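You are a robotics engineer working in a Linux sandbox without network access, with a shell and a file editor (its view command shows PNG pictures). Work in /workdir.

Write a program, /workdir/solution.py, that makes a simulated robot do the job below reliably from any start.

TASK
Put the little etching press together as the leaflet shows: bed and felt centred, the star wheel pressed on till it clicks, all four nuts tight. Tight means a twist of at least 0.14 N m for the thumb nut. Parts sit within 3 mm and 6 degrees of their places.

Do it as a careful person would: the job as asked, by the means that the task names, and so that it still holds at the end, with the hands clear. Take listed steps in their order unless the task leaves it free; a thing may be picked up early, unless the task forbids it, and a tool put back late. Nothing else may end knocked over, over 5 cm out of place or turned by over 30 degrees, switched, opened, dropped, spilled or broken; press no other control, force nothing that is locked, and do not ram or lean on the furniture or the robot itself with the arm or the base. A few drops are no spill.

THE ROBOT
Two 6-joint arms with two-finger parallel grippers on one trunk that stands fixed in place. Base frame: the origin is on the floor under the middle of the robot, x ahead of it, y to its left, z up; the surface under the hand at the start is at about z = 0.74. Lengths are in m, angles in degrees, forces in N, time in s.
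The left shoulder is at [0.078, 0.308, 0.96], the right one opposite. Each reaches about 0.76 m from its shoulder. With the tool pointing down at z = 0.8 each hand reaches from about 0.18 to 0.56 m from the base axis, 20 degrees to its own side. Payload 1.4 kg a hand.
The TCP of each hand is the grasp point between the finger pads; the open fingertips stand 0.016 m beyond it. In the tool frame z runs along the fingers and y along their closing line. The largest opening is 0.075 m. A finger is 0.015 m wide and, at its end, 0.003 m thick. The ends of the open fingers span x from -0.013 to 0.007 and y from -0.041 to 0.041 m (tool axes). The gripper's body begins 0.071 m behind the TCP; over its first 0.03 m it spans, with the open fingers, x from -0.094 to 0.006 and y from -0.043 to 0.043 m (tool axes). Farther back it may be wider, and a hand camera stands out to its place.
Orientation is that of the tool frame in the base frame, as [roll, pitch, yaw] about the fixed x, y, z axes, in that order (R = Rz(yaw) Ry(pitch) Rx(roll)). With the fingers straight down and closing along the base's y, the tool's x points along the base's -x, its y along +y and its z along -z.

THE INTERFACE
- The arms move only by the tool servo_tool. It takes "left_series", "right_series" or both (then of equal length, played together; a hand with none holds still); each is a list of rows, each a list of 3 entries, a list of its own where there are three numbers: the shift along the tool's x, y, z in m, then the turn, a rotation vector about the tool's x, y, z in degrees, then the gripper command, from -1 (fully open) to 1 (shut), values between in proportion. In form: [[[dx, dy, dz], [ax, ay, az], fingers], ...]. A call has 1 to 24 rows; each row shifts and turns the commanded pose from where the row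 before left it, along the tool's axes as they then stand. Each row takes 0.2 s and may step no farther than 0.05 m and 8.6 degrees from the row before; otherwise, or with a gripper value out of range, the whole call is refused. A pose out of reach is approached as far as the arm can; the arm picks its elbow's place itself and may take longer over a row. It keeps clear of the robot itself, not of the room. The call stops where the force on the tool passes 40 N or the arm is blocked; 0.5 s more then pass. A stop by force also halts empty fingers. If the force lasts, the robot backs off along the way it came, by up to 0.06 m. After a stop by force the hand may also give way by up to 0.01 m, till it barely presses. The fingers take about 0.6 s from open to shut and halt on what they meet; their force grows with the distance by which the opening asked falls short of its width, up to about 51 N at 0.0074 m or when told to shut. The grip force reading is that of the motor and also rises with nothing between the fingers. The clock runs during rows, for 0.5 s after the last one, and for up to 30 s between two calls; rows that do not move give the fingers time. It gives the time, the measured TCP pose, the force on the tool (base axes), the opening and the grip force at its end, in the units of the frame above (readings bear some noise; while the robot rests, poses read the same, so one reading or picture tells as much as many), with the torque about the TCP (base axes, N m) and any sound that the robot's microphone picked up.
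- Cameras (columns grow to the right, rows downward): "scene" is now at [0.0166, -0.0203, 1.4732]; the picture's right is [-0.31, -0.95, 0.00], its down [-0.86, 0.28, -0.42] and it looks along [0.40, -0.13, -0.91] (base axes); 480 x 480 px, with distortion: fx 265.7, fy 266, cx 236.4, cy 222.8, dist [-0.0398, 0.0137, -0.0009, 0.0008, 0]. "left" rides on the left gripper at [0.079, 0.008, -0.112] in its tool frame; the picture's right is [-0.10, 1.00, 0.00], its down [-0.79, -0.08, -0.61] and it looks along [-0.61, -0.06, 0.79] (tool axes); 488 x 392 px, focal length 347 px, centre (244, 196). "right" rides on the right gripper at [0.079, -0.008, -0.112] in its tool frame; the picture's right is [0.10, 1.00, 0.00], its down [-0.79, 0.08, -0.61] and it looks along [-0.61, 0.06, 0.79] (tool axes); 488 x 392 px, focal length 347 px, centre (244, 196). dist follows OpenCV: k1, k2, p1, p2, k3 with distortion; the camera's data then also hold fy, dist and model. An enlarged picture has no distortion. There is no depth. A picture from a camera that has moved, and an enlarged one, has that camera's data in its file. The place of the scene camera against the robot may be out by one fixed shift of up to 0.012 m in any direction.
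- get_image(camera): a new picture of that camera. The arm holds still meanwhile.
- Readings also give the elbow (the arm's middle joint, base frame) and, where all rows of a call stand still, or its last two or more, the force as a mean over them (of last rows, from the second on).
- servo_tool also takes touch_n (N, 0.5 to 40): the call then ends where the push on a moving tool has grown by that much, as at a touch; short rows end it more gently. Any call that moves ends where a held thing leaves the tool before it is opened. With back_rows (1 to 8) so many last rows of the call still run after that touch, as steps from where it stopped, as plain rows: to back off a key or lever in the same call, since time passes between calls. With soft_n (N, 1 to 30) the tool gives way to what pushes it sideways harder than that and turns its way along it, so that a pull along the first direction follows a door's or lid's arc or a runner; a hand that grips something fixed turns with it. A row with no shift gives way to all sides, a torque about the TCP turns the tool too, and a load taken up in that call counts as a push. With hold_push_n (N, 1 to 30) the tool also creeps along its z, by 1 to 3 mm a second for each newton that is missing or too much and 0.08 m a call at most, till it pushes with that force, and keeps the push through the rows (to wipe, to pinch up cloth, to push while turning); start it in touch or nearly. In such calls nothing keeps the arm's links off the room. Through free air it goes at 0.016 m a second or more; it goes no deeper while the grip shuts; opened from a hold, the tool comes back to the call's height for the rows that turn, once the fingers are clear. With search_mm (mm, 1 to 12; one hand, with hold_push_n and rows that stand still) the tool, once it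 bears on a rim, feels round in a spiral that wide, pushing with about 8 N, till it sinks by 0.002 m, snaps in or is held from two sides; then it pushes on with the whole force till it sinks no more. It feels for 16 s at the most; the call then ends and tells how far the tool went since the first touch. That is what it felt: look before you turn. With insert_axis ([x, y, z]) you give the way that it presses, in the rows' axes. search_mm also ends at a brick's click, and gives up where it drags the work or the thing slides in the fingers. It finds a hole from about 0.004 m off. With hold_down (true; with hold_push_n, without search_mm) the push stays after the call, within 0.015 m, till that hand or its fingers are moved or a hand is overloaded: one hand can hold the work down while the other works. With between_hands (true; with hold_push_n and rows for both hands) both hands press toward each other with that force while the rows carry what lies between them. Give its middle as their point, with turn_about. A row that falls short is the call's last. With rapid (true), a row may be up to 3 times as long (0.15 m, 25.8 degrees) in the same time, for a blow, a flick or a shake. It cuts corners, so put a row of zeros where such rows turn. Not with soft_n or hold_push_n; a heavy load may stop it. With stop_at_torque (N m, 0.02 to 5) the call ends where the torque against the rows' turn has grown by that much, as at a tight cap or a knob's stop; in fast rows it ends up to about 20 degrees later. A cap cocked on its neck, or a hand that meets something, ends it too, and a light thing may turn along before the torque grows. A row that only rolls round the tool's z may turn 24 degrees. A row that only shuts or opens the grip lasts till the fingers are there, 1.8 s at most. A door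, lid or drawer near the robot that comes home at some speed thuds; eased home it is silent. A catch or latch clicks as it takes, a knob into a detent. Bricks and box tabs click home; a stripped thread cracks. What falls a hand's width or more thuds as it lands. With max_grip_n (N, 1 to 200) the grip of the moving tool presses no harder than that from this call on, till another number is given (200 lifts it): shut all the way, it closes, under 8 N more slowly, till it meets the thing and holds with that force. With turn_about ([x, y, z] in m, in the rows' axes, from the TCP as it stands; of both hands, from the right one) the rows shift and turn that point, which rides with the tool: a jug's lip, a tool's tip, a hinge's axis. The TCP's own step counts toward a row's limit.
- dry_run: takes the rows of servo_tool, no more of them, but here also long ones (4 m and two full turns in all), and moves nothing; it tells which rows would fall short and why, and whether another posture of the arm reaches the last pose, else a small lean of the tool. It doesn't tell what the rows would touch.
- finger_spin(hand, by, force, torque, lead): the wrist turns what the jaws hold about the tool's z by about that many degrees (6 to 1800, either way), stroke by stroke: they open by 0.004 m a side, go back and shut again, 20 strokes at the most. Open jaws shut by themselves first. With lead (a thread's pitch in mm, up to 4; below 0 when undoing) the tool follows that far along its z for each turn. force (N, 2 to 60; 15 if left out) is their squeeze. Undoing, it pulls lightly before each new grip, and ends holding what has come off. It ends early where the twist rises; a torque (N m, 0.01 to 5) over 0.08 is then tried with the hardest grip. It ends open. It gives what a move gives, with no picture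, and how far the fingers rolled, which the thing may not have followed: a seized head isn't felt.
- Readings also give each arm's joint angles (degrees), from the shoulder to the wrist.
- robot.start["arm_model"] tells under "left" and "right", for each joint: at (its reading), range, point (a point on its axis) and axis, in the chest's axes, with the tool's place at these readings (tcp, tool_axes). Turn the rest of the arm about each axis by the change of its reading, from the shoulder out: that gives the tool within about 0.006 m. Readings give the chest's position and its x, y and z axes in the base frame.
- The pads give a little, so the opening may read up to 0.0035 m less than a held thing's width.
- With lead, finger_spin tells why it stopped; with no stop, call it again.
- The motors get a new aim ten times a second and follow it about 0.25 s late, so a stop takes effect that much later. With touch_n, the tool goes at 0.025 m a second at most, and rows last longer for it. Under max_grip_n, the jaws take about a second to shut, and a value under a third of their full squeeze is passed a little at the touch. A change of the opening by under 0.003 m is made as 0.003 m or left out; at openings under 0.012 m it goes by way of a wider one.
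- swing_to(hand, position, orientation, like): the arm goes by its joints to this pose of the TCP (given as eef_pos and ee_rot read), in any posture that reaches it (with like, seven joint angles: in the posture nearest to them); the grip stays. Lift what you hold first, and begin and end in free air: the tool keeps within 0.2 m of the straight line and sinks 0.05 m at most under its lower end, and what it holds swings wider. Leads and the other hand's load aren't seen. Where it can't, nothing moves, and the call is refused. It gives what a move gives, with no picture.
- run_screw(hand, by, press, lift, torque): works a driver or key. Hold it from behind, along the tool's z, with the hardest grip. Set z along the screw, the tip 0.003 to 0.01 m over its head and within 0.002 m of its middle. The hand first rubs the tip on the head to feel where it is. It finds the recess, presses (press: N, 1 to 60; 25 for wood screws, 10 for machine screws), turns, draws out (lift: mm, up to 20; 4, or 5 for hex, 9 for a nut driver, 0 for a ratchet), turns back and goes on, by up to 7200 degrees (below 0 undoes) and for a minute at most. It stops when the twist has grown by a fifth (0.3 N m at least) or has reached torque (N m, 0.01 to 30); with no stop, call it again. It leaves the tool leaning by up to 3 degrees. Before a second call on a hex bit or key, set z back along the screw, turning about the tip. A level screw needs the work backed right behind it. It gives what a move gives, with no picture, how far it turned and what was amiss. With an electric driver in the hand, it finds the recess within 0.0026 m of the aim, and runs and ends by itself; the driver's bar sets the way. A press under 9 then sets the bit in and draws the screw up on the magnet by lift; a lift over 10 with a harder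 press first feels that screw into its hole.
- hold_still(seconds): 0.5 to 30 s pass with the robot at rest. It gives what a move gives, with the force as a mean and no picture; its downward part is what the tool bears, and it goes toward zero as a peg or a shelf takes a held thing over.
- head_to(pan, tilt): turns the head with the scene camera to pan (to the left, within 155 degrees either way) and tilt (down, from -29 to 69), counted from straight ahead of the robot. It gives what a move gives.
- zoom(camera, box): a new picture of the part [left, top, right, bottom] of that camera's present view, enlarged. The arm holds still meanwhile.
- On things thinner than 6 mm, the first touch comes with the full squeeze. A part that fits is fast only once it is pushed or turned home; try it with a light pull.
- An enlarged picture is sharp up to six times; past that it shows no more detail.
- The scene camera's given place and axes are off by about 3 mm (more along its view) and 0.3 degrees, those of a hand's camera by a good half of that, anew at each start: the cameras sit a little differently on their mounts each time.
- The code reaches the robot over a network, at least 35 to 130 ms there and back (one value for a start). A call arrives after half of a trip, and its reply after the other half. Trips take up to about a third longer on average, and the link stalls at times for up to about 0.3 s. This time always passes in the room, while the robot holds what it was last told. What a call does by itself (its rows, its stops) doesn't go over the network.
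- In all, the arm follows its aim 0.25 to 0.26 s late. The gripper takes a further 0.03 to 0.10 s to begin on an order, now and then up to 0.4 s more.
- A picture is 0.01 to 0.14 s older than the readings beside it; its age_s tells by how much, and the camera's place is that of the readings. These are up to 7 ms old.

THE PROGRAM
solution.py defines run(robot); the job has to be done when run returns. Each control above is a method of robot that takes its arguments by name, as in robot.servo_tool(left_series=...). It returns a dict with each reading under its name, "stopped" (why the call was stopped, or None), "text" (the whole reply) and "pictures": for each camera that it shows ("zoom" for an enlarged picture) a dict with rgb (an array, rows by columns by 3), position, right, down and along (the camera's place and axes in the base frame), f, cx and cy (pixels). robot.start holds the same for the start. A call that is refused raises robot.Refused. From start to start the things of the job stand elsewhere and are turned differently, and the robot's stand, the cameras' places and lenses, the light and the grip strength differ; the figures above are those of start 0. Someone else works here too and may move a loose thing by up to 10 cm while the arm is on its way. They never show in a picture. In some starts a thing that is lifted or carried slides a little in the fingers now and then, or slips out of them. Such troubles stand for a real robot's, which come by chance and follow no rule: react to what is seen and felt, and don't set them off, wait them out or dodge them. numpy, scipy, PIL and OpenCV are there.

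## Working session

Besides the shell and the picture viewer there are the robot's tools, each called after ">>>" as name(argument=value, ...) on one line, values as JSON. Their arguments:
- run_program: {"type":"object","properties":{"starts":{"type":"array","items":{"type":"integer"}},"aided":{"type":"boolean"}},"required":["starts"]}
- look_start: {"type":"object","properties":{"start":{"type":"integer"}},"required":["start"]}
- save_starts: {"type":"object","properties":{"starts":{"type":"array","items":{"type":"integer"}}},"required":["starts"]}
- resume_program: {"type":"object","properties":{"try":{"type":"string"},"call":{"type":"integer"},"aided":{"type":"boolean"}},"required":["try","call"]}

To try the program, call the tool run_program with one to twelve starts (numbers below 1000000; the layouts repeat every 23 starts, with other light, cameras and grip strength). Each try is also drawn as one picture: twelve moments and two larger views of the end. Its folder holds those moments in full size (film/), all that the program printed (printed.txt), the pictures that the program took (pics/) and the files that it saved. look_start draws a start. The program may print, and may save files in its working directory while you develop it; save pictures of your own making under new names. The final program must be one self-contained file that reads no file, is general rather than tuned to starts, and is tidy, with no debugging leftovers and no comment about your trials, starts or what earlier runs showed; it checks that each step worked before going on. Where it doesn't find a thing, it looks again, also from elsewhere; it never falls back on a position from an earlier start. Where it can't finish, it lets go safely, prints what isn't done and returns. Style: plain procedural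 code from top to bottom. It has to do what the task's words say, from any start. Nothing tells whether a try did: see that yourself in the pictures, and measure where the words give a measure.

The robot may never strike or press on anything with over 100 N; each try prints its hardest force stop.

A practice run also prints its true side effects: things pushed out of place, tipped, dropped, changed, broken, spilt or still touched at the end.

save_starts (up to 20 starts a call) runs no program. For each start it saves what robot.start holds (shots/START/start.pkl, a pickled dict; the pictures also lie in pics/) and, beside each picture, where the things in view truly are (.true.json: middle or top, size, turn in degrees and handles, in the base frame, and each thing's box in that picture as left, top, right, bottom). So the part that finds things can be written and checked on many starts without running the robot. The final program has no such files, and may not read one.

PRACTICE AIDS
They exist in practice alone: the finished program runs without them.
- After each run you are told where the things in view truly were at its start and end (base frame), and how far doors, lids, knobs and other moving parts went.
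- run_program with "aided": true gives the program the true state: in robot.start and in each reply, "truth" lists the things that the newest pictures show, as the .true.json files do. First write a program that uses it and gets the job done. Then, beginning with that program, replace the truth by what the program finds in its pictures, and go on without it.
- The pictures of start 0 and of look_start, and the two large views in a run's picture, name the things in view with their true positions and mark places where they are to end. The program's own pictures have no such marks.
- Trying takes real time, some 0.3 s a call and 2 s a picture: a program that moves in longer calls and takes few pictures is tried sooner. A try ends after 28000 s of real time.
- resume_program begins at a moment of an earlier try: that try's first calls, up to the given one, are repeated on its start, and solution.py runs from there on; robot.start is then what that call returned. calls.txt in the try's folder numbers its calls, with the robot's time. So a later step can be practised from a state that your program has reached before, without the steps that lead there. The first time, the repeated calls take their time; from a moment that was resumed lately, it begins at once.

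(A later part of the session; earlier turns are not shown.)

```bash
cd /workdir && cat src/70*.py src/72*.py
```

```text
# ---------------------------------------------------------------- choosing grasps

# How far out from its seat a part first meets the press, and how far out it may be let go.
ENTRY = dict(cheek=139, guide=12, drive=84, bed=56, felt=46, top=39, block=20, bridge=19, nut=9, wheel=12)
DROPS = dict(drive=(0, 18, 22, 26, 30, 34, 38), top=(0, 3, 6), felt=(0, 2, 4), bed=(0, 2), block=(0, 3, 6), guide=(0, 3, 6), nut=(9,))
ROLLERS = ('guide', 'top', 'drive')
SKEWS = np.array([(0, 0), (8, 0), (-8, 0), (0, 8), (0, -8), (7, 7), (7, -7), (-7, 7), (-7, -7), (16, 0), (-16, 0)])


def sites(kind):
    """Where a part may be pinched, but for its symmetries: the middle, the closing line, the width and a cost."""
    if kind == 'base':
        return [([78, y * s, z], axis, width, 0) for s in SIGNS for z in (48, 56)
                for y, axis, width in ((35, Y, 9.8), (35, X, 17), (39, X, 17))]
    if kind == 'cheek':
        return [([22.75, 0, z], X, 32.5, 0) for z in (104, 98)] + [([18, 0, z], Y, 16, 2) for z in (100, 60)]
    if kind in ROLLERS:
        return [([0, y, 0], X, 14 if kind == 'guide' else 30, abs(y) / 10) for y in (0, 8, -8)[:2 + (kind == 'drive')]]
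    if kind == 'wheel':
        return [([0, 0, z], unit([1, 1, 0]), 22, abs(z - 26) / 3) for z in (28, 26)]
    if kind in ('bed', 'felt'):
        half = SHAPES[kind].high
        return [([x, 0, 0], Y, 2 * half[1], x / 30) for x in (0, 50, 56, 62, 75, 88) if x < half[0] - 7]
    if kind == 'bridge':
        return [([x, 0, z], Y, 16, x / 8 + z / 2) for x in (0, 12) for z in (0, 2)] + [([0, y, 0], Z, 10, 1) for y in (0, 4)]
    if kind == 'block':
        return [([x, 0, z], Y, 23, x / 4 + abs(z - 6) / 6) for x in (0, 4) for z in (9, 5, 0)] + \
            [([0, y, z], X, 20, 2) for y in (0, 9) for z in (10, 5, 0)] + [([0, 0, 0], Z, 28, 1)]
    return [([0, 0, z], turn(Z, 15)[:3, 0], 23.2, abs(z - 2) / 3) for z in (2, 4)]


@functools.cache
def grasps(kind):
    """The poses of the tool in a part's frame with which it can be held, with their depths, widths and costs."""
    found = []
    for centre, axis, width, cost in sites(kind):
        a = across(axis)[0]
        around = frame(np.array(centre, float), a, axis, np.cross(a, axis)) @ turn(Y, np.arange(0, 360, 10))
        around = np.concatenate([around, around @ turn(Z, 180)])
        around = around[around[:, 2, 2] < 0] if kind in ROLLERS else around
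        for depth, shallowness in ((15, 6), (12, 1.2), (8, 0), (2, 0.2)):
            tools = around @ shift([0.4 * (16 - depth) - 1, 0, -depth])
            free = apart(gripper_shape(round(width + 6)), tools, SHAPES[kind], np.eye(4), 3) > 1.8
            found += [(tool, depth, width, cost + shallowness) for tool in tools[free]]
    return Record(**dict(zip(('poses', 'depths', 'widths', 'costs'), map(np.array, zip(*found)))))


def symmetries(kind, fine=False):
    """All turns of a part that leave it as it is; with fine, all after which it sits in its seat just as well."""
    if kind in ROLLERS:
        spins = turn(Y, np.arange(0, 360, 10))
        return spins if kind == 'drive' else np.concatenate([spins, turn(Z, 180) @ spins])
    if kind == 'nut' or kind == 'wheel' and fine:
        return turn(Z, np.arange(0, 360, 15 if fine else 30))
    return twins(kind, np.eye(4), None)


def way_out(kind):
    """The direction in which a part comes off the press, in the base's frame."""
    return -Y if kind == 'wheel' else Z


def reach_cost(arm, tools, moves=()):
    """A cost for tool poses (infinite if they are out of reach) that also have to be reached after the moves."""
    lean = angle_between(tools[..., :3, 2], -Z)
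    margin = np.zeros(lean.shape)
    near = lean < 80
    for move in [0 * Z, *moves]:
        if near.any():
            now = leeway(arm, shift(np.broadcast_to(move, lean.shape + (3,))[near]) @ tools[near])
            margin[near] = np.where(margin[near] > 0, np.minimum(margin[near], now), now)
            near = margin > 2
    return np.where(near, 0.03 * (16 - margin).clip(0) ** 2 + (lean / 35) ** 2, np.inf)


def room_cost(tools, widths, things, moves):
    """A cost for how near the open gripper comes to things at these poses and after the moves."""
    cost = np.zeros(len(tools))
    for width in np.unique(widths.round()):
        some = np.flatnonzero(widths.round() == width)
        shape = gripper_shape(int(min(width + 7, WIDEST)))
        room = clearance(shape, tools[some], things, 7)
        for move in moves:
            free = room > 1
            room[free] = np.minimum(room[free], clearance(shape, shift(move) @ tools[some[free]], things, 7))
        cost[some] = np.where(room > 1, 0.25 * (7 - room) ** 2, np.inf)
    return cost


def ground_cost(tools, widths):
    """A cost for how near the fingertips come to the table or a board."""
    offsets = [spot(tools, [x, 0, 16]) + s * (widths[..., None] / 2 + 5) * tools[..., :3, 1] for x in (-5, 7) for s in SIGNS]
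    room = np.min([tips[..., 2] - ground(tips) for tips in offsets], axis=0)
    return np.where(room > 0.8, 0.25 * (7 - room).clip(0) ** 2, np.inf)


def cheapest(costs, count):
    """The indices of so many of the least finite costs."""
    order = np.argsort(costs, axis=None, kind='stable')[:count]
    return order[np.isfinite(costs.flat[order])]


def picks(arm, part, T, costs, enough=12):
    """The best ways to take a part that lies at T, with these costs for its grasps; skewed ones if need be."""
    options, things, found = grasps(part.kind), obstacles(arm, [part]), []
    usable = np.flatnonzero(np.isfinite(costs))
    pivots = shift(options.depths[usable, None] * Z)
    for skews in (SKEWS[:1], SKEWS[1:] if part.kind not in ROLLERS + ('base', 'cheek') else SKEWS[:0]):
        if not len(usable) or not len(skews) or found and min(pick.own for pick in found) < 9:
            break
        square = symmetries(part.kind)[:, None] @ options.poses[usable]
        holds = square @ pivots @ turn(np.c_[skews[:, 0], 0 * skews[:, 0], skews[:, 1]])[:, None, None] @ inverse(pivots)
        skew, _, which = np.indices(holds.shape[:3]).reshape(3, -1)
        holds, square = holds.reshape(-1, 4, 4), np.broadcast_to(square, holds.shape).reshape(-1, 4, 4)
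        widths = options.widths[usable[which]] + norm(skews[skew]) / 2
        own = reach_cost(arm, T @ holds, [30 * Z]) + norm(skews[skew]) / 3
        rough = own + costs[usable[which]] + ground_cost(T @ holds, widths)
        count = len(found)
        for batch in np.array_split(cheapest(rough, 1200), 12):
            room = room_cost(T @ holds[batch], widths[batch], things, [15 * Z, 35 * Z])
            for i, extra in zip(batch, room):
                if extra < np.inf and apart(gripper_shape(round(widths[i] + 6)), shift(np.arange(0, 91, 6)[:, None] * Z)
                                            @ T @ holds[i], part.shape, T, 3).min() > 0.8:
                    found.append(Record(cost=own[i] + costs[usable[which[i]]] + extra, own=own[i] + extra, arm=arm,
                                        index=usable[which[i]], hold=holds[i], square=square[i], span=widths[i],
                                        width=options.widths[usable[which[i]]]))
            if len(found) >= count + enough:
                break
    return sorted(found, key=lambda pick: pick.cost)


def entry_cost(kind, tools, widths, things, out):
    """The costs of the room that the gripper has on its way to these poses at a seat, and the heights to let go at."""
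    costs, drops = np.full(len(tools), np.inf), np.zeros(len(tools))
    todo = np.arange(len(tools))
    for drop in DROPS.get(kind, [0]):
        moves = [(ENTRY[kind] + 15 - drop) * share * out for share in (0.3, 0.65, 1)]
        cost = room_cost(shift(drop * out) @ tools[todo], widths[todo], things, moves) + drop / 3
        better = cost < costs[todo]
        costs[todo[better]], drops[todo[better]] = cost[better], drop
        todo = todo[costs[todo] > drop / 3 + 2]
    return costs, drops


@functools.cache
def ways(kind, number):
    """The poses of the tool in the base's frame that bring a part to a seat, with their grasps and costs."""
    B, options = shift((TABLE + FEET) * Z), grasps(kind)
    order = list(SEATS)
    things = [(SHAPES['base'], B), (make_shape([box(-400, 400, -400, 400, 0, BOARD + 6)], 400), shift(TABLE * Z))]
    things += [(SWEPT_WHEEL if other_kind == 'wheel' else SHAPES[other_kind], B @ seat)
               for other_kind in order[:order.index(kind) + 1] for i, seat in enumerate(SEATS[other_kind])
               if (other_kind, i) != (kind, number)]
    tools = (SEATS[kind][number] @ symmetries(kind, True))[:, None] @ options.poses
    steep = tools[..., 2, 2] < -dict(nut=0.999, wheel=0.4).get(kind, 0.55)
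    tools, index = tools[steep], np.nonzero(steep)[1]
    costs = entry_cost(kind, B @ tools, options.widths[index], things, way_out(kind))[0]
    good = np.isfinite(costs)
    return Record(tools=tools[good], index=index[good], costs=costs[good])


def spin_cost(arm, places):
    """A cost for turning a nut with the tool at these places, which takes the wrist through its shortest reach."""
    heading = heading_to(arm, places)
    return np.max([reach_cost(arm, shift(places) @ pointing(heading, 3) @ turn(Z, roll), [8 * Z]) for roll in (0, 60)], axis=0)


def work_cost(arm, kind, B, tools):
    """A cost for reaching these poses of the tool at a seat, with the base at B."""
    out = (B[..., :3, :3] @ way_out(kind)) * (ENTRY[kind] + 12)
    cost = reach_cost(arm, B @ tools, [out])
    return cost + spin_cost(arm, spot(B @ tools) + 9 * Z) if kind == 'nut' else cost


def seat_costs(arm, kind, number, B):
    """For each grasp, the cost of taking a part to a seat with it."""
    way, costs = ways(kind, number), np.full(len(grasps(kind).costs), np.inf)
    np.minimum.at(costs, way.index, way.costs + work_cost(arm, kind, B, way.tools))
    return costs + grasps(kind).costs + (brace_costs(other(arm), B).min() if kind == 'wheel' else 0)


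def seat_plan(arm, part, number, hold, width):
    """The best turn in its seat for a part that is held so, and the height to let go at; or None."""
    B, seats = where(world.base), SEATS[part.kind][number] @ symmetries(part.kind, True)
    costs = work_cost(arm, part.kind, B, seats @ hold)
    near = cheapest(costs, 40)
    room, drops = entry_cost(part.kind, B @ seats[near] @ hold, np.full(len(near), width), obstacles(arm, [part]),
                             B[:3, :3] @ way_out(part.kind))
    for i in cheapest(costs[near] + room, 1):
        return Record(seat=seats[near[i]], drop=drops[i], cost=costs[near[i]] + room[i])


def direct_picks(part, number, T):
    """The ways to take a part from the pose T straight to a seat, the best first."""
    found = [pick for arm in world.arms for pick in picks(arm, part, T, seat_costs(arm, part.kind, number, where(world.base)))]
    return sorted(found, key=lambda pick: pick.cost)


# With the fingers a little open, the second hand holds the press down by the cheek next to the wheel.
BRACE_OPENING = 22


@functools.cache
def braces():
    """The poses of the tool, in the base's frame, that hold the press down, and how far they lean."""
    leans = np.array([0, 10, 20, 30] * 2)
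    return shift([0, -38, 124]) @ turn(X, -leans) @ pointing(np.repeat([0, 180], 4) + 90) @ shift([-1, 0, -16]), leans


def brace_costs(arm, B):
    tools, leans = braces()
    return reach_cost(arm, B[..., None, :, :] @ tools, [40 * Z]) + leans / 15


# ---------------------------------------------------------------- choosing where the base stands and where to put things down

def stands_safely(poses, margin):
    return inside_table(apply(poses, np.array([[x, y, 0] for x in (98, -98) for y in (46, -46)]))).min(-1) > margin


def base_room(poses, things, wheel):
    """The clearance of the base at these poses, with its wheel if asked, from the things."""
    room = np.full(len(poses), 20.0)
    for shape, T in things:
        room = np.minimum(room, apart(FOOTPRINTS[wheel], poses, shape, T, 20))
    return room


def stances():
    """Poses for the base on the bare table: for each heading and side, the nearest that is safe and two behind it."""
    centre, fixed = spot(where(world.base)), [(body.shape, body.T) for body in world.boards + world.fixtures]
    found = []
    for yaw in range(0, 360, 15):
        for y in np.arange(-180, 181, 20) + centre[1].round(-1):
            row = shift([[x, y, TABLE + FEET] for x in range(260, 620, 6)]) @ turn(Z, yaw)
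            found += list(row[stands_safely(row, 7)][:11:5])
    found = np.array(found)
    return found[base_room(found, fixed, False) > 8]


def stance_costs(kind, number, poses):
    """The cost of bringing a loose part of a kind to a seat, for each of these poses of the base."""
    options, way = grasps(kind), ways(kind, number)
    best = np.full(len(poses), np.inf)
    for arm in world.arms:
        lying_at = [where(part) for part in parts_of(kind) if part.found and not part.seated]
        takes = [reach_cost(arm, (T @ symmetries(kind))[:, None] @ options.poses, [30 * Z]).min(0) for T in lying_at]
        regrasp = dict(cheek=25, wheel=14, drive=14, top=14).get(kind, 8)
        costs = way.costs + (options.costs + np.mean(np.minimum(takes or [np.zeros(len(options.costs))], regrasp), axis=0))[way.index]
        order = cheapest(costs, len(costs))
        some = order[np.unique((way.tools[order, :3, :3] * 3).round().reshape(-1, 9), axis=0, return_index=True)[1]]
        total = (costs[some] + work_cost(arm, kind, poses[:, None], way.tools[some])).min(1)
        best = np.minimum(best, total + (brace_costs(other(arm), poses).min(1) if kind == 'wheel' else 0))
    if list(SEATS).index(kind) >= list(SEATS).index('wheel'):
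        best[base_room(poses, [(body.shape, body.T) for body in world.boards + world.fixtures], True) < 6] = np.inf
    return best.clip(max=200) + (45 - inside_table(spot(poses, spot(SEATS[kind][number]))).clip(max=45)) / 20


def mounted():
    return [part for part in world.parts if part.seated]


def open_seats(kind):
    return [number for number in range(len(SEATS[kind])) if number not in [part.number for part in parts_of(kind) if part.seated]]


@functools.cache
def handles(bare):
    """The grasps on the posts of the bare or the loaded base: their poses, widths, costs and corners (0 to 3)."""
    options = grasps('base')
    poses = (symmetries('base')[:, None] @ options.poses).reshape(-1, 4, 4)
    widths, costs = np.tile(options.widths, 2), np.tile(options.costs, 2)
    things = [(SHAPES['base'], np.eye(4))]
    things += [(SWEPT_WHEEL if kind == 'wheel' else SHAPES[kind], seat) for kind in SEATS for seat in SEATS[kind] if not bare]
    B = shift((TABLE + FEET) * Z)
    good = np.flatnonzero((poses[:, 2, 2] < -0.45) & (costs < 1))
    costs = costs[good] + room_cost(B @ poses[good], widths[good], [(shape, B @ T) for shape, T in things], [15 * Z, 35 * Z, 70 * Z])
    good, costs = good[costs < 8], costs[costs < 8]
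    return Record(poses=poses[good], widths=widths[good], costs=costs, corners=(poses[good, :2, 3] > 0) @ [2, 1])


def yaw_of(T):
    return np.arctan2(T[..., 1, 0], T[..., 0, 0]) / RAD


def carry_costs(poses, bare):
    """For each two of these poses of the base, the cost of carrying it between them by two opposite posts."""
    options = handles(bare)
    left, right = ((reach_cost(arm, poses[:, None] @ options.poses, [25 * Z]) + options.costs).astype(np.float32) for arm in world.arms)

    def at_both(costs):
        return np.array([np.maximum(costs, row).min(1, initial=np.inf) for row in costs])

    reach = np.min([at_both(left[:, options.corners == k]) + at_both(right[:, options.corners == 3 - k]) for k in range(4)], axis=0)
    turned = np.abs((yaw_of(poses)[:, None] - yaw_of(poses) + 180) % 360 - 180)
    return np.where(turned < 106, (8 if bare else 25) + reach / 2 + turned / 40 + norm(spot(poses)[:, None] - spot(poses)) / 100, np.inf)


def next_step(kind):
    """Plan where the base stands for all that is left; return the seats to fill now, or else poses to move it to."""
    here, bare = where(world.base), not mounted()
    poses = np.concatenate([[here], world.stances])
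    hops = {state: carry_costs(poses, state) for state in {bare, False}}
    for hop in hops.values():
        hop[0], hop[:, 0] = hop[0].clip(max=40 if bare else 150), np.inf
    efforts = {state: shortest_path(hop) for state, hop in hops.items()}
    to_go = np.zeros(len(poses))
    for later in list(SEATS)[list(SEATS).index(kind):][::-1]:
        numbers = open_seats(later)
        key = (later, *numbers)
        if key not in world.stance_costs:
            world.stance_costs[key] = [stance_costs(later, number, world.stances) for number in numbers]
        costs = np.c_[[stance_costs(later, number, here[None]) for number in numbers], world.stance_costs[key]]
        totals = np.minimum(costs[:, :, None], costs[:, None]).sum(0) + efforts[False] + to_go
        to_go = (efforts[bare and later == kind] + totals.min(1)).min(1)
    second = totals[0].argmin()
    now = [numbers[i] for i in np.argsort(-costs[:, 0]) if costs[i, 0] <= costs[i, second]]
    if now and totals[0, second] <= to_go[0]:
        return now, []
    better = cheapest(hops[bare][0] + to_go, 12)
    return now or numbers, poses[better[to_go[better] < to_go[0]]]


def free_places(part, shunned):
    """Poses in which a part can be put down on open, level ground, clear of the shunned shapes too."""
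    things = [(body.shape, where(body)) for body in world.parts + world.fixtures if body is not part and body.found] + shunned
    spots = np.array(list(itertools.product(range(240, 600, 12), range(-620, 621, 12), [TABLE + BOARD + 3])), float)
    reach = np.min([norm((spots - SHOULDER * [1, side, 1])[:, :2]) for side in SIGNS], axis=0)
    spots = spots[(reach > 230) & (reach < 500) & (inside_table(spots) > 40)]
    room = np.min([gap(shape, apply(inverse(T), spots), 90) for shape, T in things], axis=0)
    yaws = turn(Z, np.arange(0, 360, 30) if part.kind != 'nut' else [0])
    ways_to_lie = [(rest, yaws if rest[2, 2] ** 2 > 0.9 else turn(Z, np.arange(0, 360, 30))) for rest in rests(part.kind)]
    turns = np.concatenate([spins @ rest for rest, spins in ways_to_lie[:dict(nut=3, block=4, bridge=2).get(part.kind, 1)]])
    turns = turns @ shift(-(part.shape.low + part.shape.high) / 2)
    found, spacing = [], np.full(len(spots), np.inf)
    for i in np.argsort(-room.clip(max=70) - inside_table(spots).clip(max=70) / 3):
        if room[i] > 30 and spacing[i] > 40 and len(found) < 40:
            poses = grounded(part.shape, shift(spots[i]) @ turns)
            rim = apply(poses, part.shape.corners * 1.1 + 4 * np.sign(part.shape.corners))
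            level = (np.ptp(ground(rim), axis=1) == 0) & (inside_table(rim).min(1) > 15)
            if level.any():
                poses = poses[level]
                found.append(poses[np.min([apart(part.shape, poses, shape, T, 20) for shape, T in things], axis=0) > 16])
                spacing = np.minimum(spacing, norm(spots - spots[i]))
    return np.concatenate(found + [np.zeros((0, 4, 4))])


def lying_costs(arm, kind, places, index):
    """The costs of reaching the grasps with these indices on a part at each of the places."""
    options = grasps(kind)
    tools = places[:, None, None] @ symmetries(kind)[:, None] @ options.poses[index]
    return (reach_cost(arm, tools, [30 * Z]) + ground_cost(tools, options.widths[index])).min(1)


def onward_costs(part, places, B):
    """The cost of getting a part from each of the places to a seat, with the base at B."""
    best = 40 + angle_between(places[:, :3, 2], Z) / 5 * (part.kind not in ROLLERS)
    for arm in world.arms:
        costs = np.min([seat_costs(arm, part.kind, number, B) for number in open_seats(part.kind)], axis=0)
        index = cheapest(costs, 25)
        if len(index):
            best = np.minimum(best, (costs[index] + lying_costs(arm, part.kind, places, index)).min(1))
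    return best


def place_plan(arm, part, hold, width, places, onward):
    """The best of the places to put down a part that is held so (with a cost); or None."""
    poses = (places[:, None] @ symmetries(part.kind)).reshape(-1, 4, 4)
    costs = np.repeat(onward, len(poses) // len(places)) + reach_cost(arm, poses @ hold, [30 * Z])
    near = cheapest(costs + ground_cost(poses @ hold, np.array(width)), 60)
    total = costs[near] + room_cost(poses[near] @ hold, np.full(len(near), width), obstacles(arm, [part]), [30 * Z])
    for i in cheapest(total, 1):
        return Record(T=poses[near[i]], cost=total[i])


def detour_picks(part, places, onward):
    """The ways to take a part to one of the places, the best first."""
    options, found = grasps(part.kind), []
    for arm in world.arms:
        near = reach_cost(arm, (where(part) @ symmetries(part.kind))[:, None] @ options.poses).min(0)
        index = cheapest(np.minimum(near, 30) + options.costs, 4000 // len(symmetries(part.kind)))
        costs = np.full(len(options.costs), np.inf)
        for some in np.array_split(cheapest(onward + np.arange(len(onward)) % 7 / 7, 150), 10):
            totals = onward[some, None] + lying_costs(arm, part.kind, places[some], index)
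            costs[index] = np.minimum(costs[index], totals.min(0, initial=np.inf))
        found += picks(arm, part, where(part), costs + options.costs)
    return sorted(found, key=lambda pick: pick.cost)
```

```bash
cd /workdir && cat src/75*.py src/80*.py src/85*.py
```

```text
# ---------------------------------------------------------------- taking and letting go

SQUEEZE = dict(felt=6, nut=25)


def lifted(T, height):
    return shift(height * Z) @ T


def use(arm):
    """Get the other arm out of the way."""
    if not other(arm).load:
        park(other(arm))


def hover_above(arm, tool, opening):
    """The lowest pose over a pose of the tool that keeps well clear of everything."""
    poses = shift(np.arange(20, 176, 5)[:, None] * Z) @ tool
    room = np.where(leeway(arm, poses) > 1, clearance(gripper_shape(round(opening)), poses, obstacles(arm), 12), -9)
    return poses[room.argmax()]


def opening_for(arm, tool, width):
    """How wide to open at a pose of the tool, so as to be about as far from the part as from what is next to it."""
    openings = np.minimum(width + np.array([6, 8, 11, 14, 18]), WIDEST).round().astype(int)
    things = obstacles(arm)
    rooms = [min(apart(gripper_shape(w), tool[None], shape, T, 9)[0] for shape, T in things) for w in openings]
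    return openings[np.argmax(rooms)]


def reach_for(part, pick):
    """Bring the open fingers round a part; False if it is not where it was expected."""
    arm, planned = pick.arm, where(part)

    def target():
        return (where(part) if part is world.base else nearest_twin(part.kind, where(part), planned)) @ pick.hold

    use(arm)
    opening = opening_for(arm, target(), pick.span)
    arm.fingers = 1 - 2 * opening / WIDEST
    travel(arm, hover_above(arm, target(), opening))
    if part is not world.base:
        loosen(part, six((2, 1), (1, 2)))
    if not look(arm.camera, [part]):
        part.found = False
        return False
    if not alike(part.kind, where(part), planned, 8, 7) or leeway(arm, target()) < 0:
        return False
    poses = shift(np.arange(8, spot(arm.tool)[2] - spot(target())[2] + 9, 2.)[:, None] * Z) @ target()
    room = clearance(gripper_shape(round(pick.width - 4)), poses, [(part.shape, where(part))], 5)
    over = 8 + 2 * (np.flatnonzero(room < 4).max(initial=-1) + 1)
    slide(arm, lifted(target(), over))
    look(arm.camera, [part])
    steer(arm, lifted(target(), over - 1), 1.2)
    blocked = slide(arm, target(), 4, touch_n=4)
    if blocked and spot(arm.tool)[2] - spot(target())[2] > 3:
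        slide(arm, lifted(arm.tool, over))
        loosen(part, six((3, 1), (2, 5)))
        return False
    if not blocked:
        steer(arm, target(), 1.2, 2)
    pick.closing = (target() @ inverse(pick.hold) @ pick.square)[:3, 1]
    pick.middle = spot(target() @ inverse(pick.hold) @ pick.square, PINCH)
    return True


def grip(part, pick):
    """Take hold of a part; False if that did not work."""
    arm = pick.arm
    if not reach_for(part, pick):
        return False
    opening = arm.opening
    set_fingers(arm, 0, max_grip_n=SQUEEZE.get(part.kind, 200))
    if not -7 < arm.opening - pick.width < 3:
        set_fingers(arm, opening)
        slide(arm, hover_above(arm, arm.tool, opening))
        loosen(part, six((5, 1), (3, 10)))
        return False
    attach(part, arm)
    arm.load, arm.width, arm.gripped = part, pick.width, arm.opening
    if part is not world.base:
        middle = spot(inverse(arm.tool), pick.middle)
        part.T = shift(middle * [1, 0, 1]) @ turn(swing(arm.tool[:3, :3].T @ pick.closing, Y)) @ shift(-middle) @ part.T
    loosen(part, np.array([0.8, 1.2, 0.8, 2, 2, 2]))
    return True


def let_go(arm, onto, spare=8):
    """Open the fingers a little; the part stays on the base or (None) in the room."""
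    part, arm.load = arm.load, None
    attach(part, onto)
    loosen(part, six(1.5, 2))
    set_fingers(arm, min(arm.width + spare, WIDEST))


def withdraw(arm, height=30):
    """Take the open fingers straight up until they are well clear."""
    slide(arm, hover_above(arm, lifted(arm.tool, height - 20), arm.opening), 8)


def take(part, pick):
    """Grip a part, lift it and see how it sits in the fingers; False if that did not work."""
    if not grip(part, pick):
        return False
    slide(pick.arm, lifted(pick.arm.tool, 30), 6)
    look(pick.arm.camera, [part])
    return True


def put_down(arm, T):
    """Set the load down on the table or a board, at about the pose T."""
    part = arm.load
    travel(arm, lifted(T, 25) @ inverse(part.T))
    look(arm.camera, [part])
    T = nearest_twin(part.kind, T, where(part))
    slide(arm, lifted(T, 8) @ inverse(part.T))
    slide(arm, lifted(arm.tool, -18), 3, touch_n=3)
    let_go(arm, None)
    withdraw(arm)
    restart(part, lying(part.kind, where(part))[0], six((4, 2), (2, 6)))
    part.found = bool(look(arm.camera, [part]))


def shunned_by_base():
    """The room round the base, as shapes and poses, in which nothing is to be put down."""
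    return [(make_shape([box(-135, 135, -125, 85, 0, 150)], 50), where(world.base))]


def set_aside(part, shunned, B):
    """Move a loose part to a free place from which it can best be taken to the base at B."""
    places = free_places(part, shunned)
    onward = onward_costs(part, places, B)
    for pick in detour_picks(part, places, onward)[:8]:
        if place_plan(pick.arm, part, pick.square, pick.width, places, onward):
            return take(part, pick) and put_away(pick.arm, places, onward)
    raise Trouble(f'no way to take the {part.kind}')


def put_away(arm, places, onward):
    plan = place_plan(arm, arm.load, inverse(arm.load.T), arm.width, places, onward)
    if not plan:
        raise Trouble(f'no place for the {arm.load.kind}')
    put_down(arm, plan.T)
    return True


# ---------------------------------------------------------------- moving the base

CARRY_HEIGHT = 24


def flat(T):
    """The pose of the base on the table that is nearest to T."""
    return shift([*spot(T)[:2], TABLE + FEET]) @ turn(Z, yaw_of(T))


def loose_parts():
    return [part for part in world.parts[1:] if part.found and part.on is None]


def straight_path(goal):
    here = flat(where(world.base))
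    step = between(here, goal)
    return nudge(here, step * np.linspace(0, 1, int(max(norm(step[:3]) / 8, abs(step[5]) / 3)) + 3)[:, None])


def blockers(poses):
    """The loose parts that lie in the way of the base at any of these poses."""
    wheel = parts_of('wheel')[0].seated
    return [part for part in loose_parts() if base_room(poses, [(part.shape, where(part))], wheel).min() < 8]


def post_picks(arm, corner, path):
    """The best ways for an arm to hold a post all along a path of the base."""
    options, found = handles(not mounted()), []
    some = np.flatnonzero(options.corners == corner)
    tools = path[:, None] @ options.poses[some]
    costs = options.costs[some] + reach_cost(arm, tools, [(CARRY_HEIGHT + 8) * Z]).max(0)
    things = obstacles(arm, [world.base] + mounted())
    things = things[:-5] + things[-1:]
    for i in cheapest(costs, 12):
        hold, width = options.poses[some[i]], options.widths[some[i]]
        passes = np.concatenate([tools[[0, -1], i], lifted(tools[:, i], CARRY_HEIGHT)])
        if clearance(gripper_shape(round(width + 10)), passes, things).min() > 8:
            found.append(Record(arm=arm, hold=hold, square=hold, width=width, span=width, cost=costs[i]))
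    return found


def hands_apart(left, right, path):
    """The least distance between the two arms while they carry the base along a path."""
    room = 30.0
    for B in path[[0, len(path) // 2, -1]]:
        first, second = ([(gripper_shape(round(pick.width + 10)), B @ pick.hold)] + limbs(pick.arm, solve(pick.arm, B @ pick.hold))
                         for pick in (left, right))
        room = min([room] + [clearance(shape, T[None], second, 30)[0] for shape, T in first])
    return room


def carry_picks(path):
    """The grasps with which both hands carry the base along a path; or None."""
    pairs = [(left, right) for corner in range(4) for left, right in
             itertools.product(post_picks(world.arms[0], corner, path), post_picks(world.arms[1], 3 - corner, path))]
    for left, right in sorted(pairs, key=lambda pair: pair[0].cost + pair[1].cost)[:40]:
        if hands_apart(left, right, path) > 25:
            return [left, right]


def together(arms, holds, path, loaded=True):
    """Move the hands that hold the base along a path of it; unless they are to stay loaded, they end up slack."""
    aims, fade = [], np.linspace(1, 0, len(path))[1:, None]
    for arm, hold in zip(arms, holds):
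        tools = nudge(path[1:] @ hold, fade * between(path[0] @ hold, arm.tool))
        lead = between(forward(arm, arm.read), arm.aim) * (1 + 0 * fade if loaded else fade)
        poses = nudge(aims_for(arm, solve(arm, tools)), lead)
        aims.append((arm, np.concatenate([poses, poses[-1:]])))
    return servo(aims)


def find_base(arm):
    """Look where the base has got to on the table."""
    base, expected = world.base, flat(where(world.base))
    restart(base, expected, six((6, 0.3), (0.05, 4)))
    base.found = True
    if not look(arm.camera, [base]) or base.last.score < 0.66:
        for arm in world.arms:
            park(arm)
        base.found = False
        around = np.array(list(itertools.product(range(-200, 201, 25), range(-200, 201, 25), (0, 150))))
        search(panorama(spot(expected) + around), [base])
        if not base.found:
            raise Trouble('the base is not where it was left')
        base.T = nearest_twin('base', base.T, expected)
    look(world.scene, [base])


def haul(picks, path):
    """Carry the base along a path with two hands, or pull it with one."""
    arms = [pick.arm for pick in picks]
    try:
        if all(grip(world.base, pick) for pick in picks):
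            holds = [inverse(path[0]) @ arm.tool for arm in arms]
            high = lifted(path, CARRY_HEIGHT if len(arms) == 2 else 8)
            together(arms, holds, nudge(path[0], between(path[0], high[0]) * np.linspace(0, 1, 8)[:, None]))
            together(arms, holds, high[[0] * 5])
            if not together(arms, holds, high):
                together(arms, holds, high[[-1] * 4])
            there = flat(arms[0].tool @ inverse(holds[0]))
            if norm(between(there, path[-1])[:2]) < 15:
                there = path[-1]
            together(arms, holds, nudge(there, between(path[0], high[0]) * np.linspace(1, 0, 10)[:, None]), False)
    finally:
        holding = [arm for arm in arms if arm.load]
        for arm in holding:
            let_go(arm, None)
        for arm in holding:
            withdraw(arm)
    find_base(arms[-1])


def pull_nearer():
    """Pull the base some way by one post, to where both hands can take it; False if there is no such way."""
    here, options = flat(where(world.base)), []
    fixed = [(body.shape, body.T) for body in world.boards + world.fixtures]
    for corner, length in itertools.product(range(4), (50, 90)):
        path = straight_path(here @ shift(length * unit([(corner // 2 - 0.5) * 168, (corner % 2 - 0.5) * 73, 0])))
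        gain = spot(here)[0] - spot(path[-1])[0]
        if gain > 10 and stands_safely(path[-1], 10) and base_room(path[2:], fixed, False).min() > 6:
            cost = min(carry_costs(path[-1:], not mounted())[0, 0], 60) - gain / 20
            options += [(cost + pick.cost, pick, path) for arm in world.arms for pick in post_picks(arm, corner, path)]
    if options:
        _, pick, path = min(options, key=lambda option: option[0])
        clear_and_haul([pick], path, path[2:])
    return bool(options)


def clear_and_haul(picks, path, swept):
    """Move the base along a path, unless a part that lies where it sweeps has to be set aside first."""
    for part in blockers(swept):
        return set_aside(part, [(FOOTPRINTS[1], T) for T in path], path[-1])
    haul(picks, path)


def move_base(goals):
    """Move the base to the first of these poses that it can be carried to, or else nearer; False if it stays."""
    for goal in goals:
        path = straight_path(goal)
        picks = carry_picks(path)
        if picks:
            clear_and_haul(picks, path, np.concatenate([lifted(path, CARRY_HEIGHT - 4), path[-1:]]))
            return True
    return pull_nearer()


# ---------------------------------------------------------------- bringing parts to their seats

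def seat_miss(part, seat):
    """The step from where a part is to its seat, in the base's axes."""
    T = inverse(where(world.base)) @ where(part)
    miss = between(nearest_twin(part.kind, T, seat), seat)
    if part.kind in ROLLERS + ('nut', 'wheel'):
        miss[5 if part.kind == 'nut' else 4] = 0
    return miss


def height_over(part, seat):
    return -seat_miss(part, seat)[:3] @ way_out(part.kind)


def over_seat(arm, seat, height):
    """The pose of the tool that holds its load so far out from a seat."""
    return where(world.base) @ shift(height * way_out(arm.load.kind)) @ seat @ inverse(arm.load.T)


def measure(arm, cameras):
    """Look at the load and the press; say whether the load was seen."""
    part, seen = arm.load, False
    points = np.r_[apply(where(part), part.shape.corners), apply(where(world.base), world.base.shape.corners)]
    for camera in cameras:
        seen |= part in look(camera, [world.base] + [p for p in mounted() if p.kind == 'cheek'] + [part], points)
    return seen


def line_up(arm, seat, height, within=0.7):
    """Bring the load to a height out from its seat, by sight."""
    for _ in range(3):
        steer(arm, over_seat(arm, seat, height), within)
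        measure(arm, [arm.camera, world.scene])
        miss = seat_miss(arm.load, seat)
        if norm(np.cross(miss[:3], way_out(arm.load.kind))) < within and norm(miss[3:]) < 1.2:
            return
    steer(arm, over_seat(arm, seat, height), within)


def feel_in(arm, push):
    """Feel round for the way in, and push on."""
    axis = arm.tool[:3, :3].T @ where(world.base)[:3, :3] @ -way_out(arm.load.kind)
    return servo([(arm, [arm.aim] * 3)], hold_push_n=push, search_mm=3, insert_axis=axis.tolist())


def lower(arm, plan):
    """Lower the load from over its seat until it is low enough to be let go; False if it gets stuck."""
    part, entry = arm.load, ENTRY[arm.load.kind]
    for _ in range(4):
        stopped = slide(arm, over_seat(arm, plan.seat, plan.drop or -3), 5, touch_n=5)
        loosen(part, six(0.7, 1))
        measure(arm, [arm.camera])
        height = height_over(part, plan.seat)
        if height < plan.drop + 1.8 or not stopped and height < plan.drop + 4:
            return True
        if height > entry - 3:
            return False
        steer(arm, over_seat(arm, plan.seat, height + 2), 0.7, 2)
    return False


def insert(arm, plan):
    """Bring the load into its seat."""
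    entry = ENTRY[arm.load.kind]
    travel(arm, over_seat(arm, plan.seat, entry + 15))
    measure(arm, [arm.camera])
    for _ in range(5):
        line_up(arm, plan.seat, entry + 4)
        if lower(arm, plan):
            return
        slide(arm, over_seat(arm, plan.seat, entry + 6), 5)
    raise Trouble(f'the {arm.load.kind} does not go in')


def release(arm, plan, number):
    """Let go of a part at its seat and check that it sits there."""
    part = arm.load
    let_go(arm, world.base)
    withdraw(arm)
    restart(part, where(world.base) @ plan.seat, six(1.5, 2), world.base)
    seen = look(arm.camera, [world.base, part]) + look(world.scene, [world.base, part])
    miss = seat_miss(part, plan.seat)
    if part not in seen or norm(miss[:3]) > 2.5 or norm(miss[3:]) > 4:
        raise Trouble(f'the {part.kind} does not sit right')
    part.seated, part.number = True, number


def fetch(kind, number):
    """Take a loose part of a kind such that it can go to a seat; return the arm and the plan, or None for now."""
    loose = [part for part in loose_parts() if part.kind == kind]
    options = [(pick, part) for part in loose for pick in direct_picks(part, number, where(part))[:4]]
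    for pick, part in sorted(options, key=lambda option: option[0].cost):
        if seat_plan(pick.arm, part, number, pick.square, pick.width):
            if not take(part, pick):
                return None
            plan = seat_plan(pick.arm, part, number, inverse(part.T), pick.width)
            if plan:
                return pick.arm, plan
            places = free_places(part, shunned_by_base())
            put_away(pick.arm, places, onward_costs(part, places, where(world.base)))
            return None
    set_aside(loose[0], shunned_by_base(), where(world.base))


def advance(kind):
    """Do the next thing that brings a part of a kind nearer to its seat."""
    find_missing()
    numbers, goals = next_step(kind)
    if len(goals) and move_base(goals):
        return
    fetched = fetch(kind, numbers[0])
    if fetched:
        insert(*fetched)
        release(*fetched, numbers[0])
```

```bash
cd /workdir && cat src/55*.py
```

```text
# ---------------------------------------------------------------- finding things

# Colours as the logarithms of red over green and of blue over green, with the table's colour as the anchor.
TINTS = dict(green=[(-0.14, -0.14), (-0.14, -0.25)], wood=[(0.15, -0.25), (0.22, -0.33)],
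             blue=[(-0.25, 0.3), (-0.15, 0.2)], red=[(1.1, -0.15), (0.85, -0.1)], brown=[(0.47, -0.22)],
             brass=[(0.26, -0.62), (0.4, -0.9), (0.05, -0.55)], grey=[(0, 0.03), (0.03, -0.04)])
TINT_NAMES = list(TINTS) + ['white', 'black']
LOOKS = dict(base='blue', cheek='blue brass', bed='brown', bridge='red', felt='white', guide='white grey',
             drive='grey white', top='black grey', wheel='black grey white red', block='brass', nut='brass')

# The ways that a part may lie: a turn about x, then about y.
RESTS = dict(base=[(0, 0)], cheek=[(0, 0), (90, 0), (0, 90), (180, 0)], bed=[(0, 0), (90, 0)], felt=[(0, 0)],
             wheel=[(0, 0)], drive=[(0, 0)], top=[(0, 0), (90, 0)], guide=[(0, 0)], bridge=[(0, 0), (90, 0)],
             block=[(0, 0), (180, 0), (90, 0), (0, 90)], nut=[(0, 0), (180, 0), (90, 15)])


def rests(kind):
    return [turn(X, a) @ turn(Y, b) for a, b in RESTS[kind]]


def tints(view):
    """The name (as an index) of each pixel's colour."""
    light = np.log(view.smooth + 4)
    colour = np.stack([light[..., 0] - light[..., 1], light[..., 2] - light[..., 1], light.mean(2)], -1)
    greenish = (colour[..., 0] < -0.07) & (colour[..., 1] < -0.04)
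    if greenish.mean() > 0.03:
        colour -= np.median(colour[greenish], axis=0) - [-0.14, -0.14, 0]
    else:
        colour[..., 2] -= np.median(colour[..., 2])
    index = np.argmin([np.min([(colour[..., 0] - a) ** 2 + (colour[..., 1] - b) ** 2 for a, b in samples], axis=0)
                       for samples in TINTS.values()], axis=0)
    name = TINT_NAMES.index
    index[(index == name('grey')) & (colour[..., 2] > 0.2)] = name('white')
    index[(index == name('grey')) & (colour[..., 2] < -0.5)] = name('black')
    index[(index == name('wood')) & (view.smooth[..., 1] > 228)] = name('brass')
    return index


def tinted(view, names):
    if not hasattr(view, 'tints'):
        view.tints = tints(view)
    return np.isin(view.tints, [TINT_NAMES.index(name) for name in names.split()]).astype(np.uint8)


def on_plane(view, uv, height):
    """The points at a height that pixels show."""
    C = where(view.camera)
    rays = np.c_[(np.atleast_2d(uv) - view.centre) / view.f, np.ones(len(np.atleast_2d(uv)))] @ C[:3, :3].T
    return spot(C) + rays * (height - C[2, 3]) / np.minimum(rays[:, 2:], -0.05)


def ground(points):
    """The height of the table or board under each point."""
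    height = np.full(points.shape[:-1], TABLE)
    for board in world.boards:
        local = apply(inverse(where(board)), points)
        height[(np.abs(local[..., :2]) < board.shape.high[:2]).all(-1)] = TABLE + BOARD
    return height


def inside_table(points):
    """How far points are inside the table's rim."""
    return -(points[..., :2] @ world.table[:, :2].T + world.table[:, 2]).max(-1)


def grounded(shape, T):
    """The pose T let down (or lifted) until the shape touches the table or a board."""
    points = apply(T, shape.probes)
    return shift(-(points[..., 2] - ground(points)).min(-1)[..., None] * Z) @ T


def silhouette(solids, T, view, low=(0, 0), size=None, scale=1.0):
    """The mask of convex solids at T in a view, or in a scaled cut of it."""
    mask = np.zeros((view.size if size is None else size)[::-1], np.uint8)
    M = inverse(where(view.camera)) @ T
    for corners in solids:
        uv = ((pixels(view, apply(M, corners)) - low) * scale - 0.5).clip(-4000, 8000)
        cv2.fillConvexPoly(mask, cv2.convexHull((uv * 8).astype(np.int32)), 1, shift=3)
    return mask


def blobs(mask, least):
    """The boxes (corner, size) and areas of the mask's patches of at least so many pixels."""
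    count, labels, stats, _ = cv2.connectedComponentsWithStats(mask)
    return [(stats[i, :2], stats[i, 2:4], labels == i) for i in range(1, count) if stats[i, 4] >= least]


def guesses(kind, view, mask, corner, size):
    """Ratings and poses in which a part's outline matches the mask within a box: a few for each way to lie."""
    shape = SHAPES[kind]
    middle = (shape.low + shape.high) / 2
    ways = rests(kind) + [turn(X, a) for a in (25, 50) if kind == 'nut']
    yaws = turn(Z, np.arange(0, 360, 10))
    poses = np.concatenate([yaws @ way for way in ways]) @ shift(-middle)
    for _ in range(2):
        centres = spot(poses, middle)
        places = on_plane(view, np.tile(corner + size / 2, (len(poses), 1)), np.maximum(centres[:, 2:], TABLE))
        poses = grounded(shape, shift(places - centres) @ poses)
    uv = pixels(view, apply(inverse(where(view.camera)) @ poses, shape.corners))
    half = np.abs(uv - corner - size / 2).max() + 6
    scale = min(1.0, 36 / half)
    low, span = corner + size / 2 - half, np.full(2, int(2 * half * scale))
    pad = np.ceil(np.maximum(size - 0.7 * np.ptp(uv, axis=1).min(0), 12) * scale / 2).astype(int)
    cut = cv2.warpAffine(cv2.blur(mask.astype(np.float32), (int(1 / scale) | 1,) * 2),
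                         np.c_[np.eye(2) * scale, pad - (low - 0.5) * scale - 0.5], tuple((span + 2 * pad).tolist()))
    chosen = []
    for group in poses.reshape(len(ways), -1, 4, 4):
        rated = []
        for T in group:
            inside = silhouette(shape.solids, T, view, low, span, scale).astype(np.float32)
            band = cv2.dilate(inside, np.ones((5, 5))) - inside
            match = cv2.matchTemplate(cut, inside / (inside.sum() + 1) - 0.8 * band / (band.sum() + 1), cv2.TM_CCORR)
            _, rating, _, at = cv2.minMaxLoc(match)
            there = on_plane(view, corner + size / 2 + (at - pad) / scale, spot(T, middle)[2])[0]
            rated.append((rating, shift(there - spot(T, middle)) @ T))
        kept = []
        for rating, T in sorted(rated, key=lambda pair: -pair[0])[:16]:
            if len(kept) < 3 and not any(alike(kind, T, B, 6, 14) for _, B in kept):
                kept.append((rating, grounded(shape, T)))
        chosen += kept
    chosen.sort(key=lambda pair: -pair[0])
    return [pair for pair in chosen if pair[0] > max(0.3, chosen[0][0] - 0.2)]


def twins(kind, A, B):
    """The poses that look the same as A; round parts are spun to come as near as they can to B."""
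    if kind in ('guide', 'top', 'drive', 'nut'):
        flips = np.array([A] if kind in ('drive', 'nut') else [A, A @ turn(Z, 180)])
        spins = flips[:, None] @ (turn(Z, np.arange(0, 360, 30)) if kind == 'nut' else turn(Y, np.arange(0, 360, 2)))
        fits = (spins[..., :3, :3] * B[:3, :3]).sum((-1, -2))
        return spins[np.arange(len(flips)), fits.argmax(1)]
    turns = turn(Z, [0, 90, 180, 270] if kind == 'wheel' else [0, 180])
    if kind in ('bed', 'felt', 'bridge'):
        turns = np.concatenate([turns, turns @ turn(X, 180)])
    return A @ turns


def nearest_twin(kind, A, B):
    options = twins(kind, A, B)
    return options[(options[:, :3, :3] * B[:3, :3]).sum((1, 2)).argmax()]


def alike(kind, A, B, mm, degrees):
    miss = between(nearest_twin(kind, A, B), B)
    return norm(miss[:3]) < mm and norm(miss[3:]) < degrees


def colour_share(part, T, view):
    """How much of the visible outline of a part at T has the part's colours."""
    uv = pixels(view, apply(inverse(where(view.camera)) @ T, part.shape.corners))
    low, high = uv.min(0).clip(0, view.size - 1).astype(int), uv.max(0).clip(1, view.size).astype(int)
    size = np.maximum(high - low, 1)
    inside = silhouette(part.shape.solids, T, view, low, size)
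    for shape, B, _ in screens(part, view)[len(world.boards):]:
        if not in_sight(apply(T, part.shape.probes), spot(where(view.camera)), [(shape, B, 1.0)]).all():
            inside &= 1 - silhouette(shape.solids, B, view, low, size)
    mask = tinted(view, LOOKS[part.kind])[low[1]:low[1] + size[1], low[0]:low[0] + size[0]]
    return (mask & inside).sum() / (inside.sum() + 1)


def lying(kind, T):
    """The nearest pose in which a part lies flat, and how many degrees that is away."""
    if kind in ('guide', 'top', 'drive') and abs(T[2, 1]) < 0.7:
        ups = [T[:3, :3].T @ unit(Z - T[:3, 1] * T[2, 1])]
    else:
        ups = [A[:3, :3].T @ Z for rest in rests(kind) for A in twins(kind, rest, T)]
    tilt = min((swing(T[:3, :3] @ up, Z) for up in ups), key=norm)
    return grounded(SHAPES[kind], nudge(T, np.r_[0, 0, 0, tilt])), norm(tilt)


def identify(part, view, poses):
    """The best fit of a part from these poses; it lies flat unless a tilt fits clearly better."""
    best = Record(quality=0.0)
    things = screens(part, view)
    raised_by = SLEEPER / 2 * (part.kind in ('bed', 'felt', 'bridge'))
    for flat in (True, False):
        for T in [T for T in poses if not flat or lying(part.kind, T)[1] < 1][:8 if part.shape.radius < 45 else 3]:
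            depth = np.r_[unit(spot(T) - spot(where(view.camera))), 0, 0, 0]
            H = depth @ sway(view.camera, spot(T))
            sigmas = six((2, 1 + raised_by), (0.5, 5)) if flat else six((2, 3), (12, 6))
            cov = np.outer(depth, depth) * (H @ world.cov @ H) + np.diag(sigmas ** 2)
            found = fit(part.shape, shift(raised_by * Z) @ T, cov, view, things, 2)
            if found.score and found.score > best.quality:
                share = min(1, colour_share(part, found.T, view) / 0.8)
                found.quality, found.flat = (found.score - 0.04 * (not flat)) * np.sqrt(share), flat
                best = max(best, found, key=lambda f: f.quality)
        if best.quality > 0.76:
            break
    return best


def register(part, view, found):
    """Take a part to lie where it was found."""
    eye, T = spot(where(view.camera)), found.T
    raised_by = SLEEPER / 2 * (part.kind in ('bed', 'felt', 'bridge'))
    for _ in range(2):
        resting = lying(part.kind, T)[0] if found.flat else grounded(part.shape, T)
        way = spot(T) - eye
        T = shift(way * (resting[2, 3] + raised_by - T[2, 3]) / way[2]) @ T
    restart(part, T, six(2, 1.5))
    part.found = True
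    again = try_fit(part, view)
    restart(part, T, six((30, 0.3 + raised_by if found.flat else 3), 10))
    if again.score:
        learn(part, view, again)
    if found.flat:
        assume(part, lying(part.kind, part.T)[0], six(1e3, (0.05 if part is world.base else 0.3, 1e3)))


def unexplained(view, names):
    """The pixels of these colours that no known thing accounts for."""
    mask = tinted(view, names)
    known = [(part.shape.solids, where(part)) for part in world.parts if part.found]
    for solids, T in known + [([thing.footprint], np.eye(4)) for thing in world.fixtures]:
        if (apply(inverse(where(view.camera)) @ T, np.concatenate(solids))[:, 2] > 10).all():
            mask &= 1 - cv2.dilate(silhouette(solids, T, view), np.ones((3, 3), np.uint8))
    return mask


def leads(view, kinds):
    """For each patch of the colours of these kinds and each kind, the guesses; the most promising come first."""
    mask = unexplained(view, LOOKS[kinds[0]])
    result = []
    for corner, size, patch in blobs(opened(cv2.morphologyEx(mask, cv2.MORPH_CLOSE, np.ones((3, 3))), 3), 60):
        place = on_plane(view, corner + size / 2, TABLE + 10)[0]
        per_mm = view.f / norm(place - spot(where(view.camera)))
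        for kind in kinds:
            extent = np.sort(SHAPES[kind].high - SHAPES[kind].low) * per_mm
            big_enough = patch.sum() > (0.08 if kind == 'wheel' else 0.2) * extent[1:].prod()
            if big_enough and size.max() < extent[2] * 3 + 60 * per_mm and inside_table(place) > -12:
                result.append((kind, guesses(kind, view, mask, corner, size)))
    return sorted((lead for lead in result if lead[1]), key=lambda lead: -lead[1][0][0])


def search(view, parts, least=0.58):
    """Find as many as possible of these parts in a view."""
    for colours in dict.fromkeys(LOOKS.values()):
        wanted = [part for part in parts if not part.found and LOOKS[part.kind] == colours]
        while wanted:
            examples, finds = {part.kind: part for part in wanted}, []
            for kind, rated in leads(view, list(examples)):
                if len(examples) > 1 or sum(found.quality > 0.7 for _, found in finds) < len(wanted):
                    finds.append((kind, identify(examples[kind], view, [T for _, T in rated])))
            for kind, found in sorted(finds, key=lambda pair: -pair[1].quality):
                free = [part for part in wanted if part.kind == kind and not part.found]
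                if free and found.quality > least and not any(
                        part.found and norm(spot(where(part)) - spot(found.T)) < 14 for part in wanted):
                    register(free[0], view, found)
                    free[0].quality = found.quality
            wanted = [part for part in wanted if not part.found] if any(part.found for part in wanted) else []


def mosaic(tiles, f=1200):
    """One view made of enlarged views from the same place, matched in brightness."""
    spans = np.array([[-tile.centre * f / tile.f, (tile.size - tile.centre) * f / tile.f] for tile in tiles])
    low = np.floor(spans[:, 0].min(0))
    rgb = np.zeros((*np.ceil(spans[:, 1].max(0) - low).astype(int)[::-1], 3), np.uint8)
    for tile, (a, b) in zip(tiles, spans - low):
        i, j = np.ceil(a + 2).astype(int), np.floor(b - 2).astype(int)
        M = np.c_[np.eye(2) * f / tile.f, a - i + 0.5 * f / tile.f - 0.5]
        new = cv2.warpAffine(tile.rgb, M, tuple((j - i).tolist()), flags=cv2.INTER_CUBIC).astype(np.float32)
        old = rgb[i[1]:j[1], i[0]:j[0]]
        shared = (old.min(2) > 20) & (old.max(2) < 240) & (new.max(2) < 240)
        gain = np.median(old[shared] / np.maximum(new[shared], 1)) if shared.sum() > 200 else 1
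        old[:] = (new * gain).clip(0, 255)
    return make_view(tiles[0].camera, rgb, f, -low)


def panorama(points):
    """A sharp view from the head of all the area that the points span."""
    camera = world.scene
    uv = plain_pixels(camera, points).clip(0, camera.size - 1)
    cells = np.unique(((uv - uv.min(0)) // 88).astype(int), axis=0) * 88 + uv.min(0)
    cells = cells[np.argsort(norm(cells + 44 - uv.mean(0)))]
    return mosaic([zoom(camera, corner - 4, corner + 92) for corner in cells])


def hull_on_plane(view, patch, height):
    contours = cv2.findContours(patch.astype(np.uint8), cv2.RETR_EXTERNAL, cv2.CHAIN_APPROX_SIMPLE)[0]
    corners = cv2.approxPolyDP(cv2.convexHull(np.concatenate(contours)), 1.5, True)[:, 0] + 0.5
    return on_plane(view, corners, height)


def opened(mask, size):
    return cv2.morphologyEx(mask, cv2.MORPH_OPEN, np.ones((size, size), np.uint8))


def map_table(view):
    """Find the table's rim and the boards on it."""
    top = sum(patch for _, _, patch in blobs(opened(tinted(view, 'green'), 7), 30000))
    world.rim = hull_on_plane(view, top, TABLE)
    world.table = ConvexHull(world.rim[:, :2]).equations
    world.boards = []
    for _, _, patch in blobs(opened(tinted(view, 'wood'), 7), 20000):
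        centre, sides, yaw = cv2.minAreaRect(hull_on_plane(view, patch, TABLE + BOARD)[:, :2].astype(np.float32))
        if inside_table(np.array(centre)) > min(sides) / 2 > 40:
            T, tries = shift([*centre, TABLE]) @ turn(Z, yaw), []
            for a, b in np.round(np.array(sides) / 10) * 5 + list(itertools.product((0, -5, 5), repeat=2)):
                shape = make_shape([box(-a, a, -b, b, 0, BOARD)], 4)
                found = fit(shape, T, np.diag(six((4, 1), (0.05, 1)) ** 2), view, screens(None, view))
                tries.append((found.score, Record(shape=shape, T=found.T if found.score > 0.35 else T, on=None)))
            board = max(tries, key=lambda pair: pair[0])[1]
            board.T = shift([*spot(board.T)[:2], TABLE]) @ turn(Z, np.arctan2(board.T[1, 0], board.T[0, 0]) / RAD)
            world.boards.append(board)


def map_clutter(view, names, least):
    """Take all large things of these colours that stand on the table, and are no parts, as obstacles."""
    mask = unexplained(view, names) & cv2.erode(silhouette([world.rim], np.eye(4), view), np.ones((21, 21)))
    for shape, T, _ in screens(None, view)[-8:]:
        mask &= 1 - cv2.dilate(silhouette(shape.solids, T, view), np.ones((41, 41)))
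    for board in world.boards:
        mask &= 1 - silhouette(board.shape.solids, where(board), view)
    for _, _, patch in blobs(opened(cv2.morphologyEx(mask, cv2.MORPH_CLOSE, np.ones((5, 5))), 11), 4000):
        rim = hull_on_plane(view, patch, TABLE)
        area = cv2.contourArea(rim[:, :2].astype(np.float32))
        if area > least and inside_table(rim).max() > 80:
            shape = make_shape([prism(rim[:, :2], TABLE, TABLE + min(0.004 * area, 280))], 50)
            world.fixtures.append(Record(shape=shape, T=np.eye(4), on=None, found=True, footprint=rim))
```

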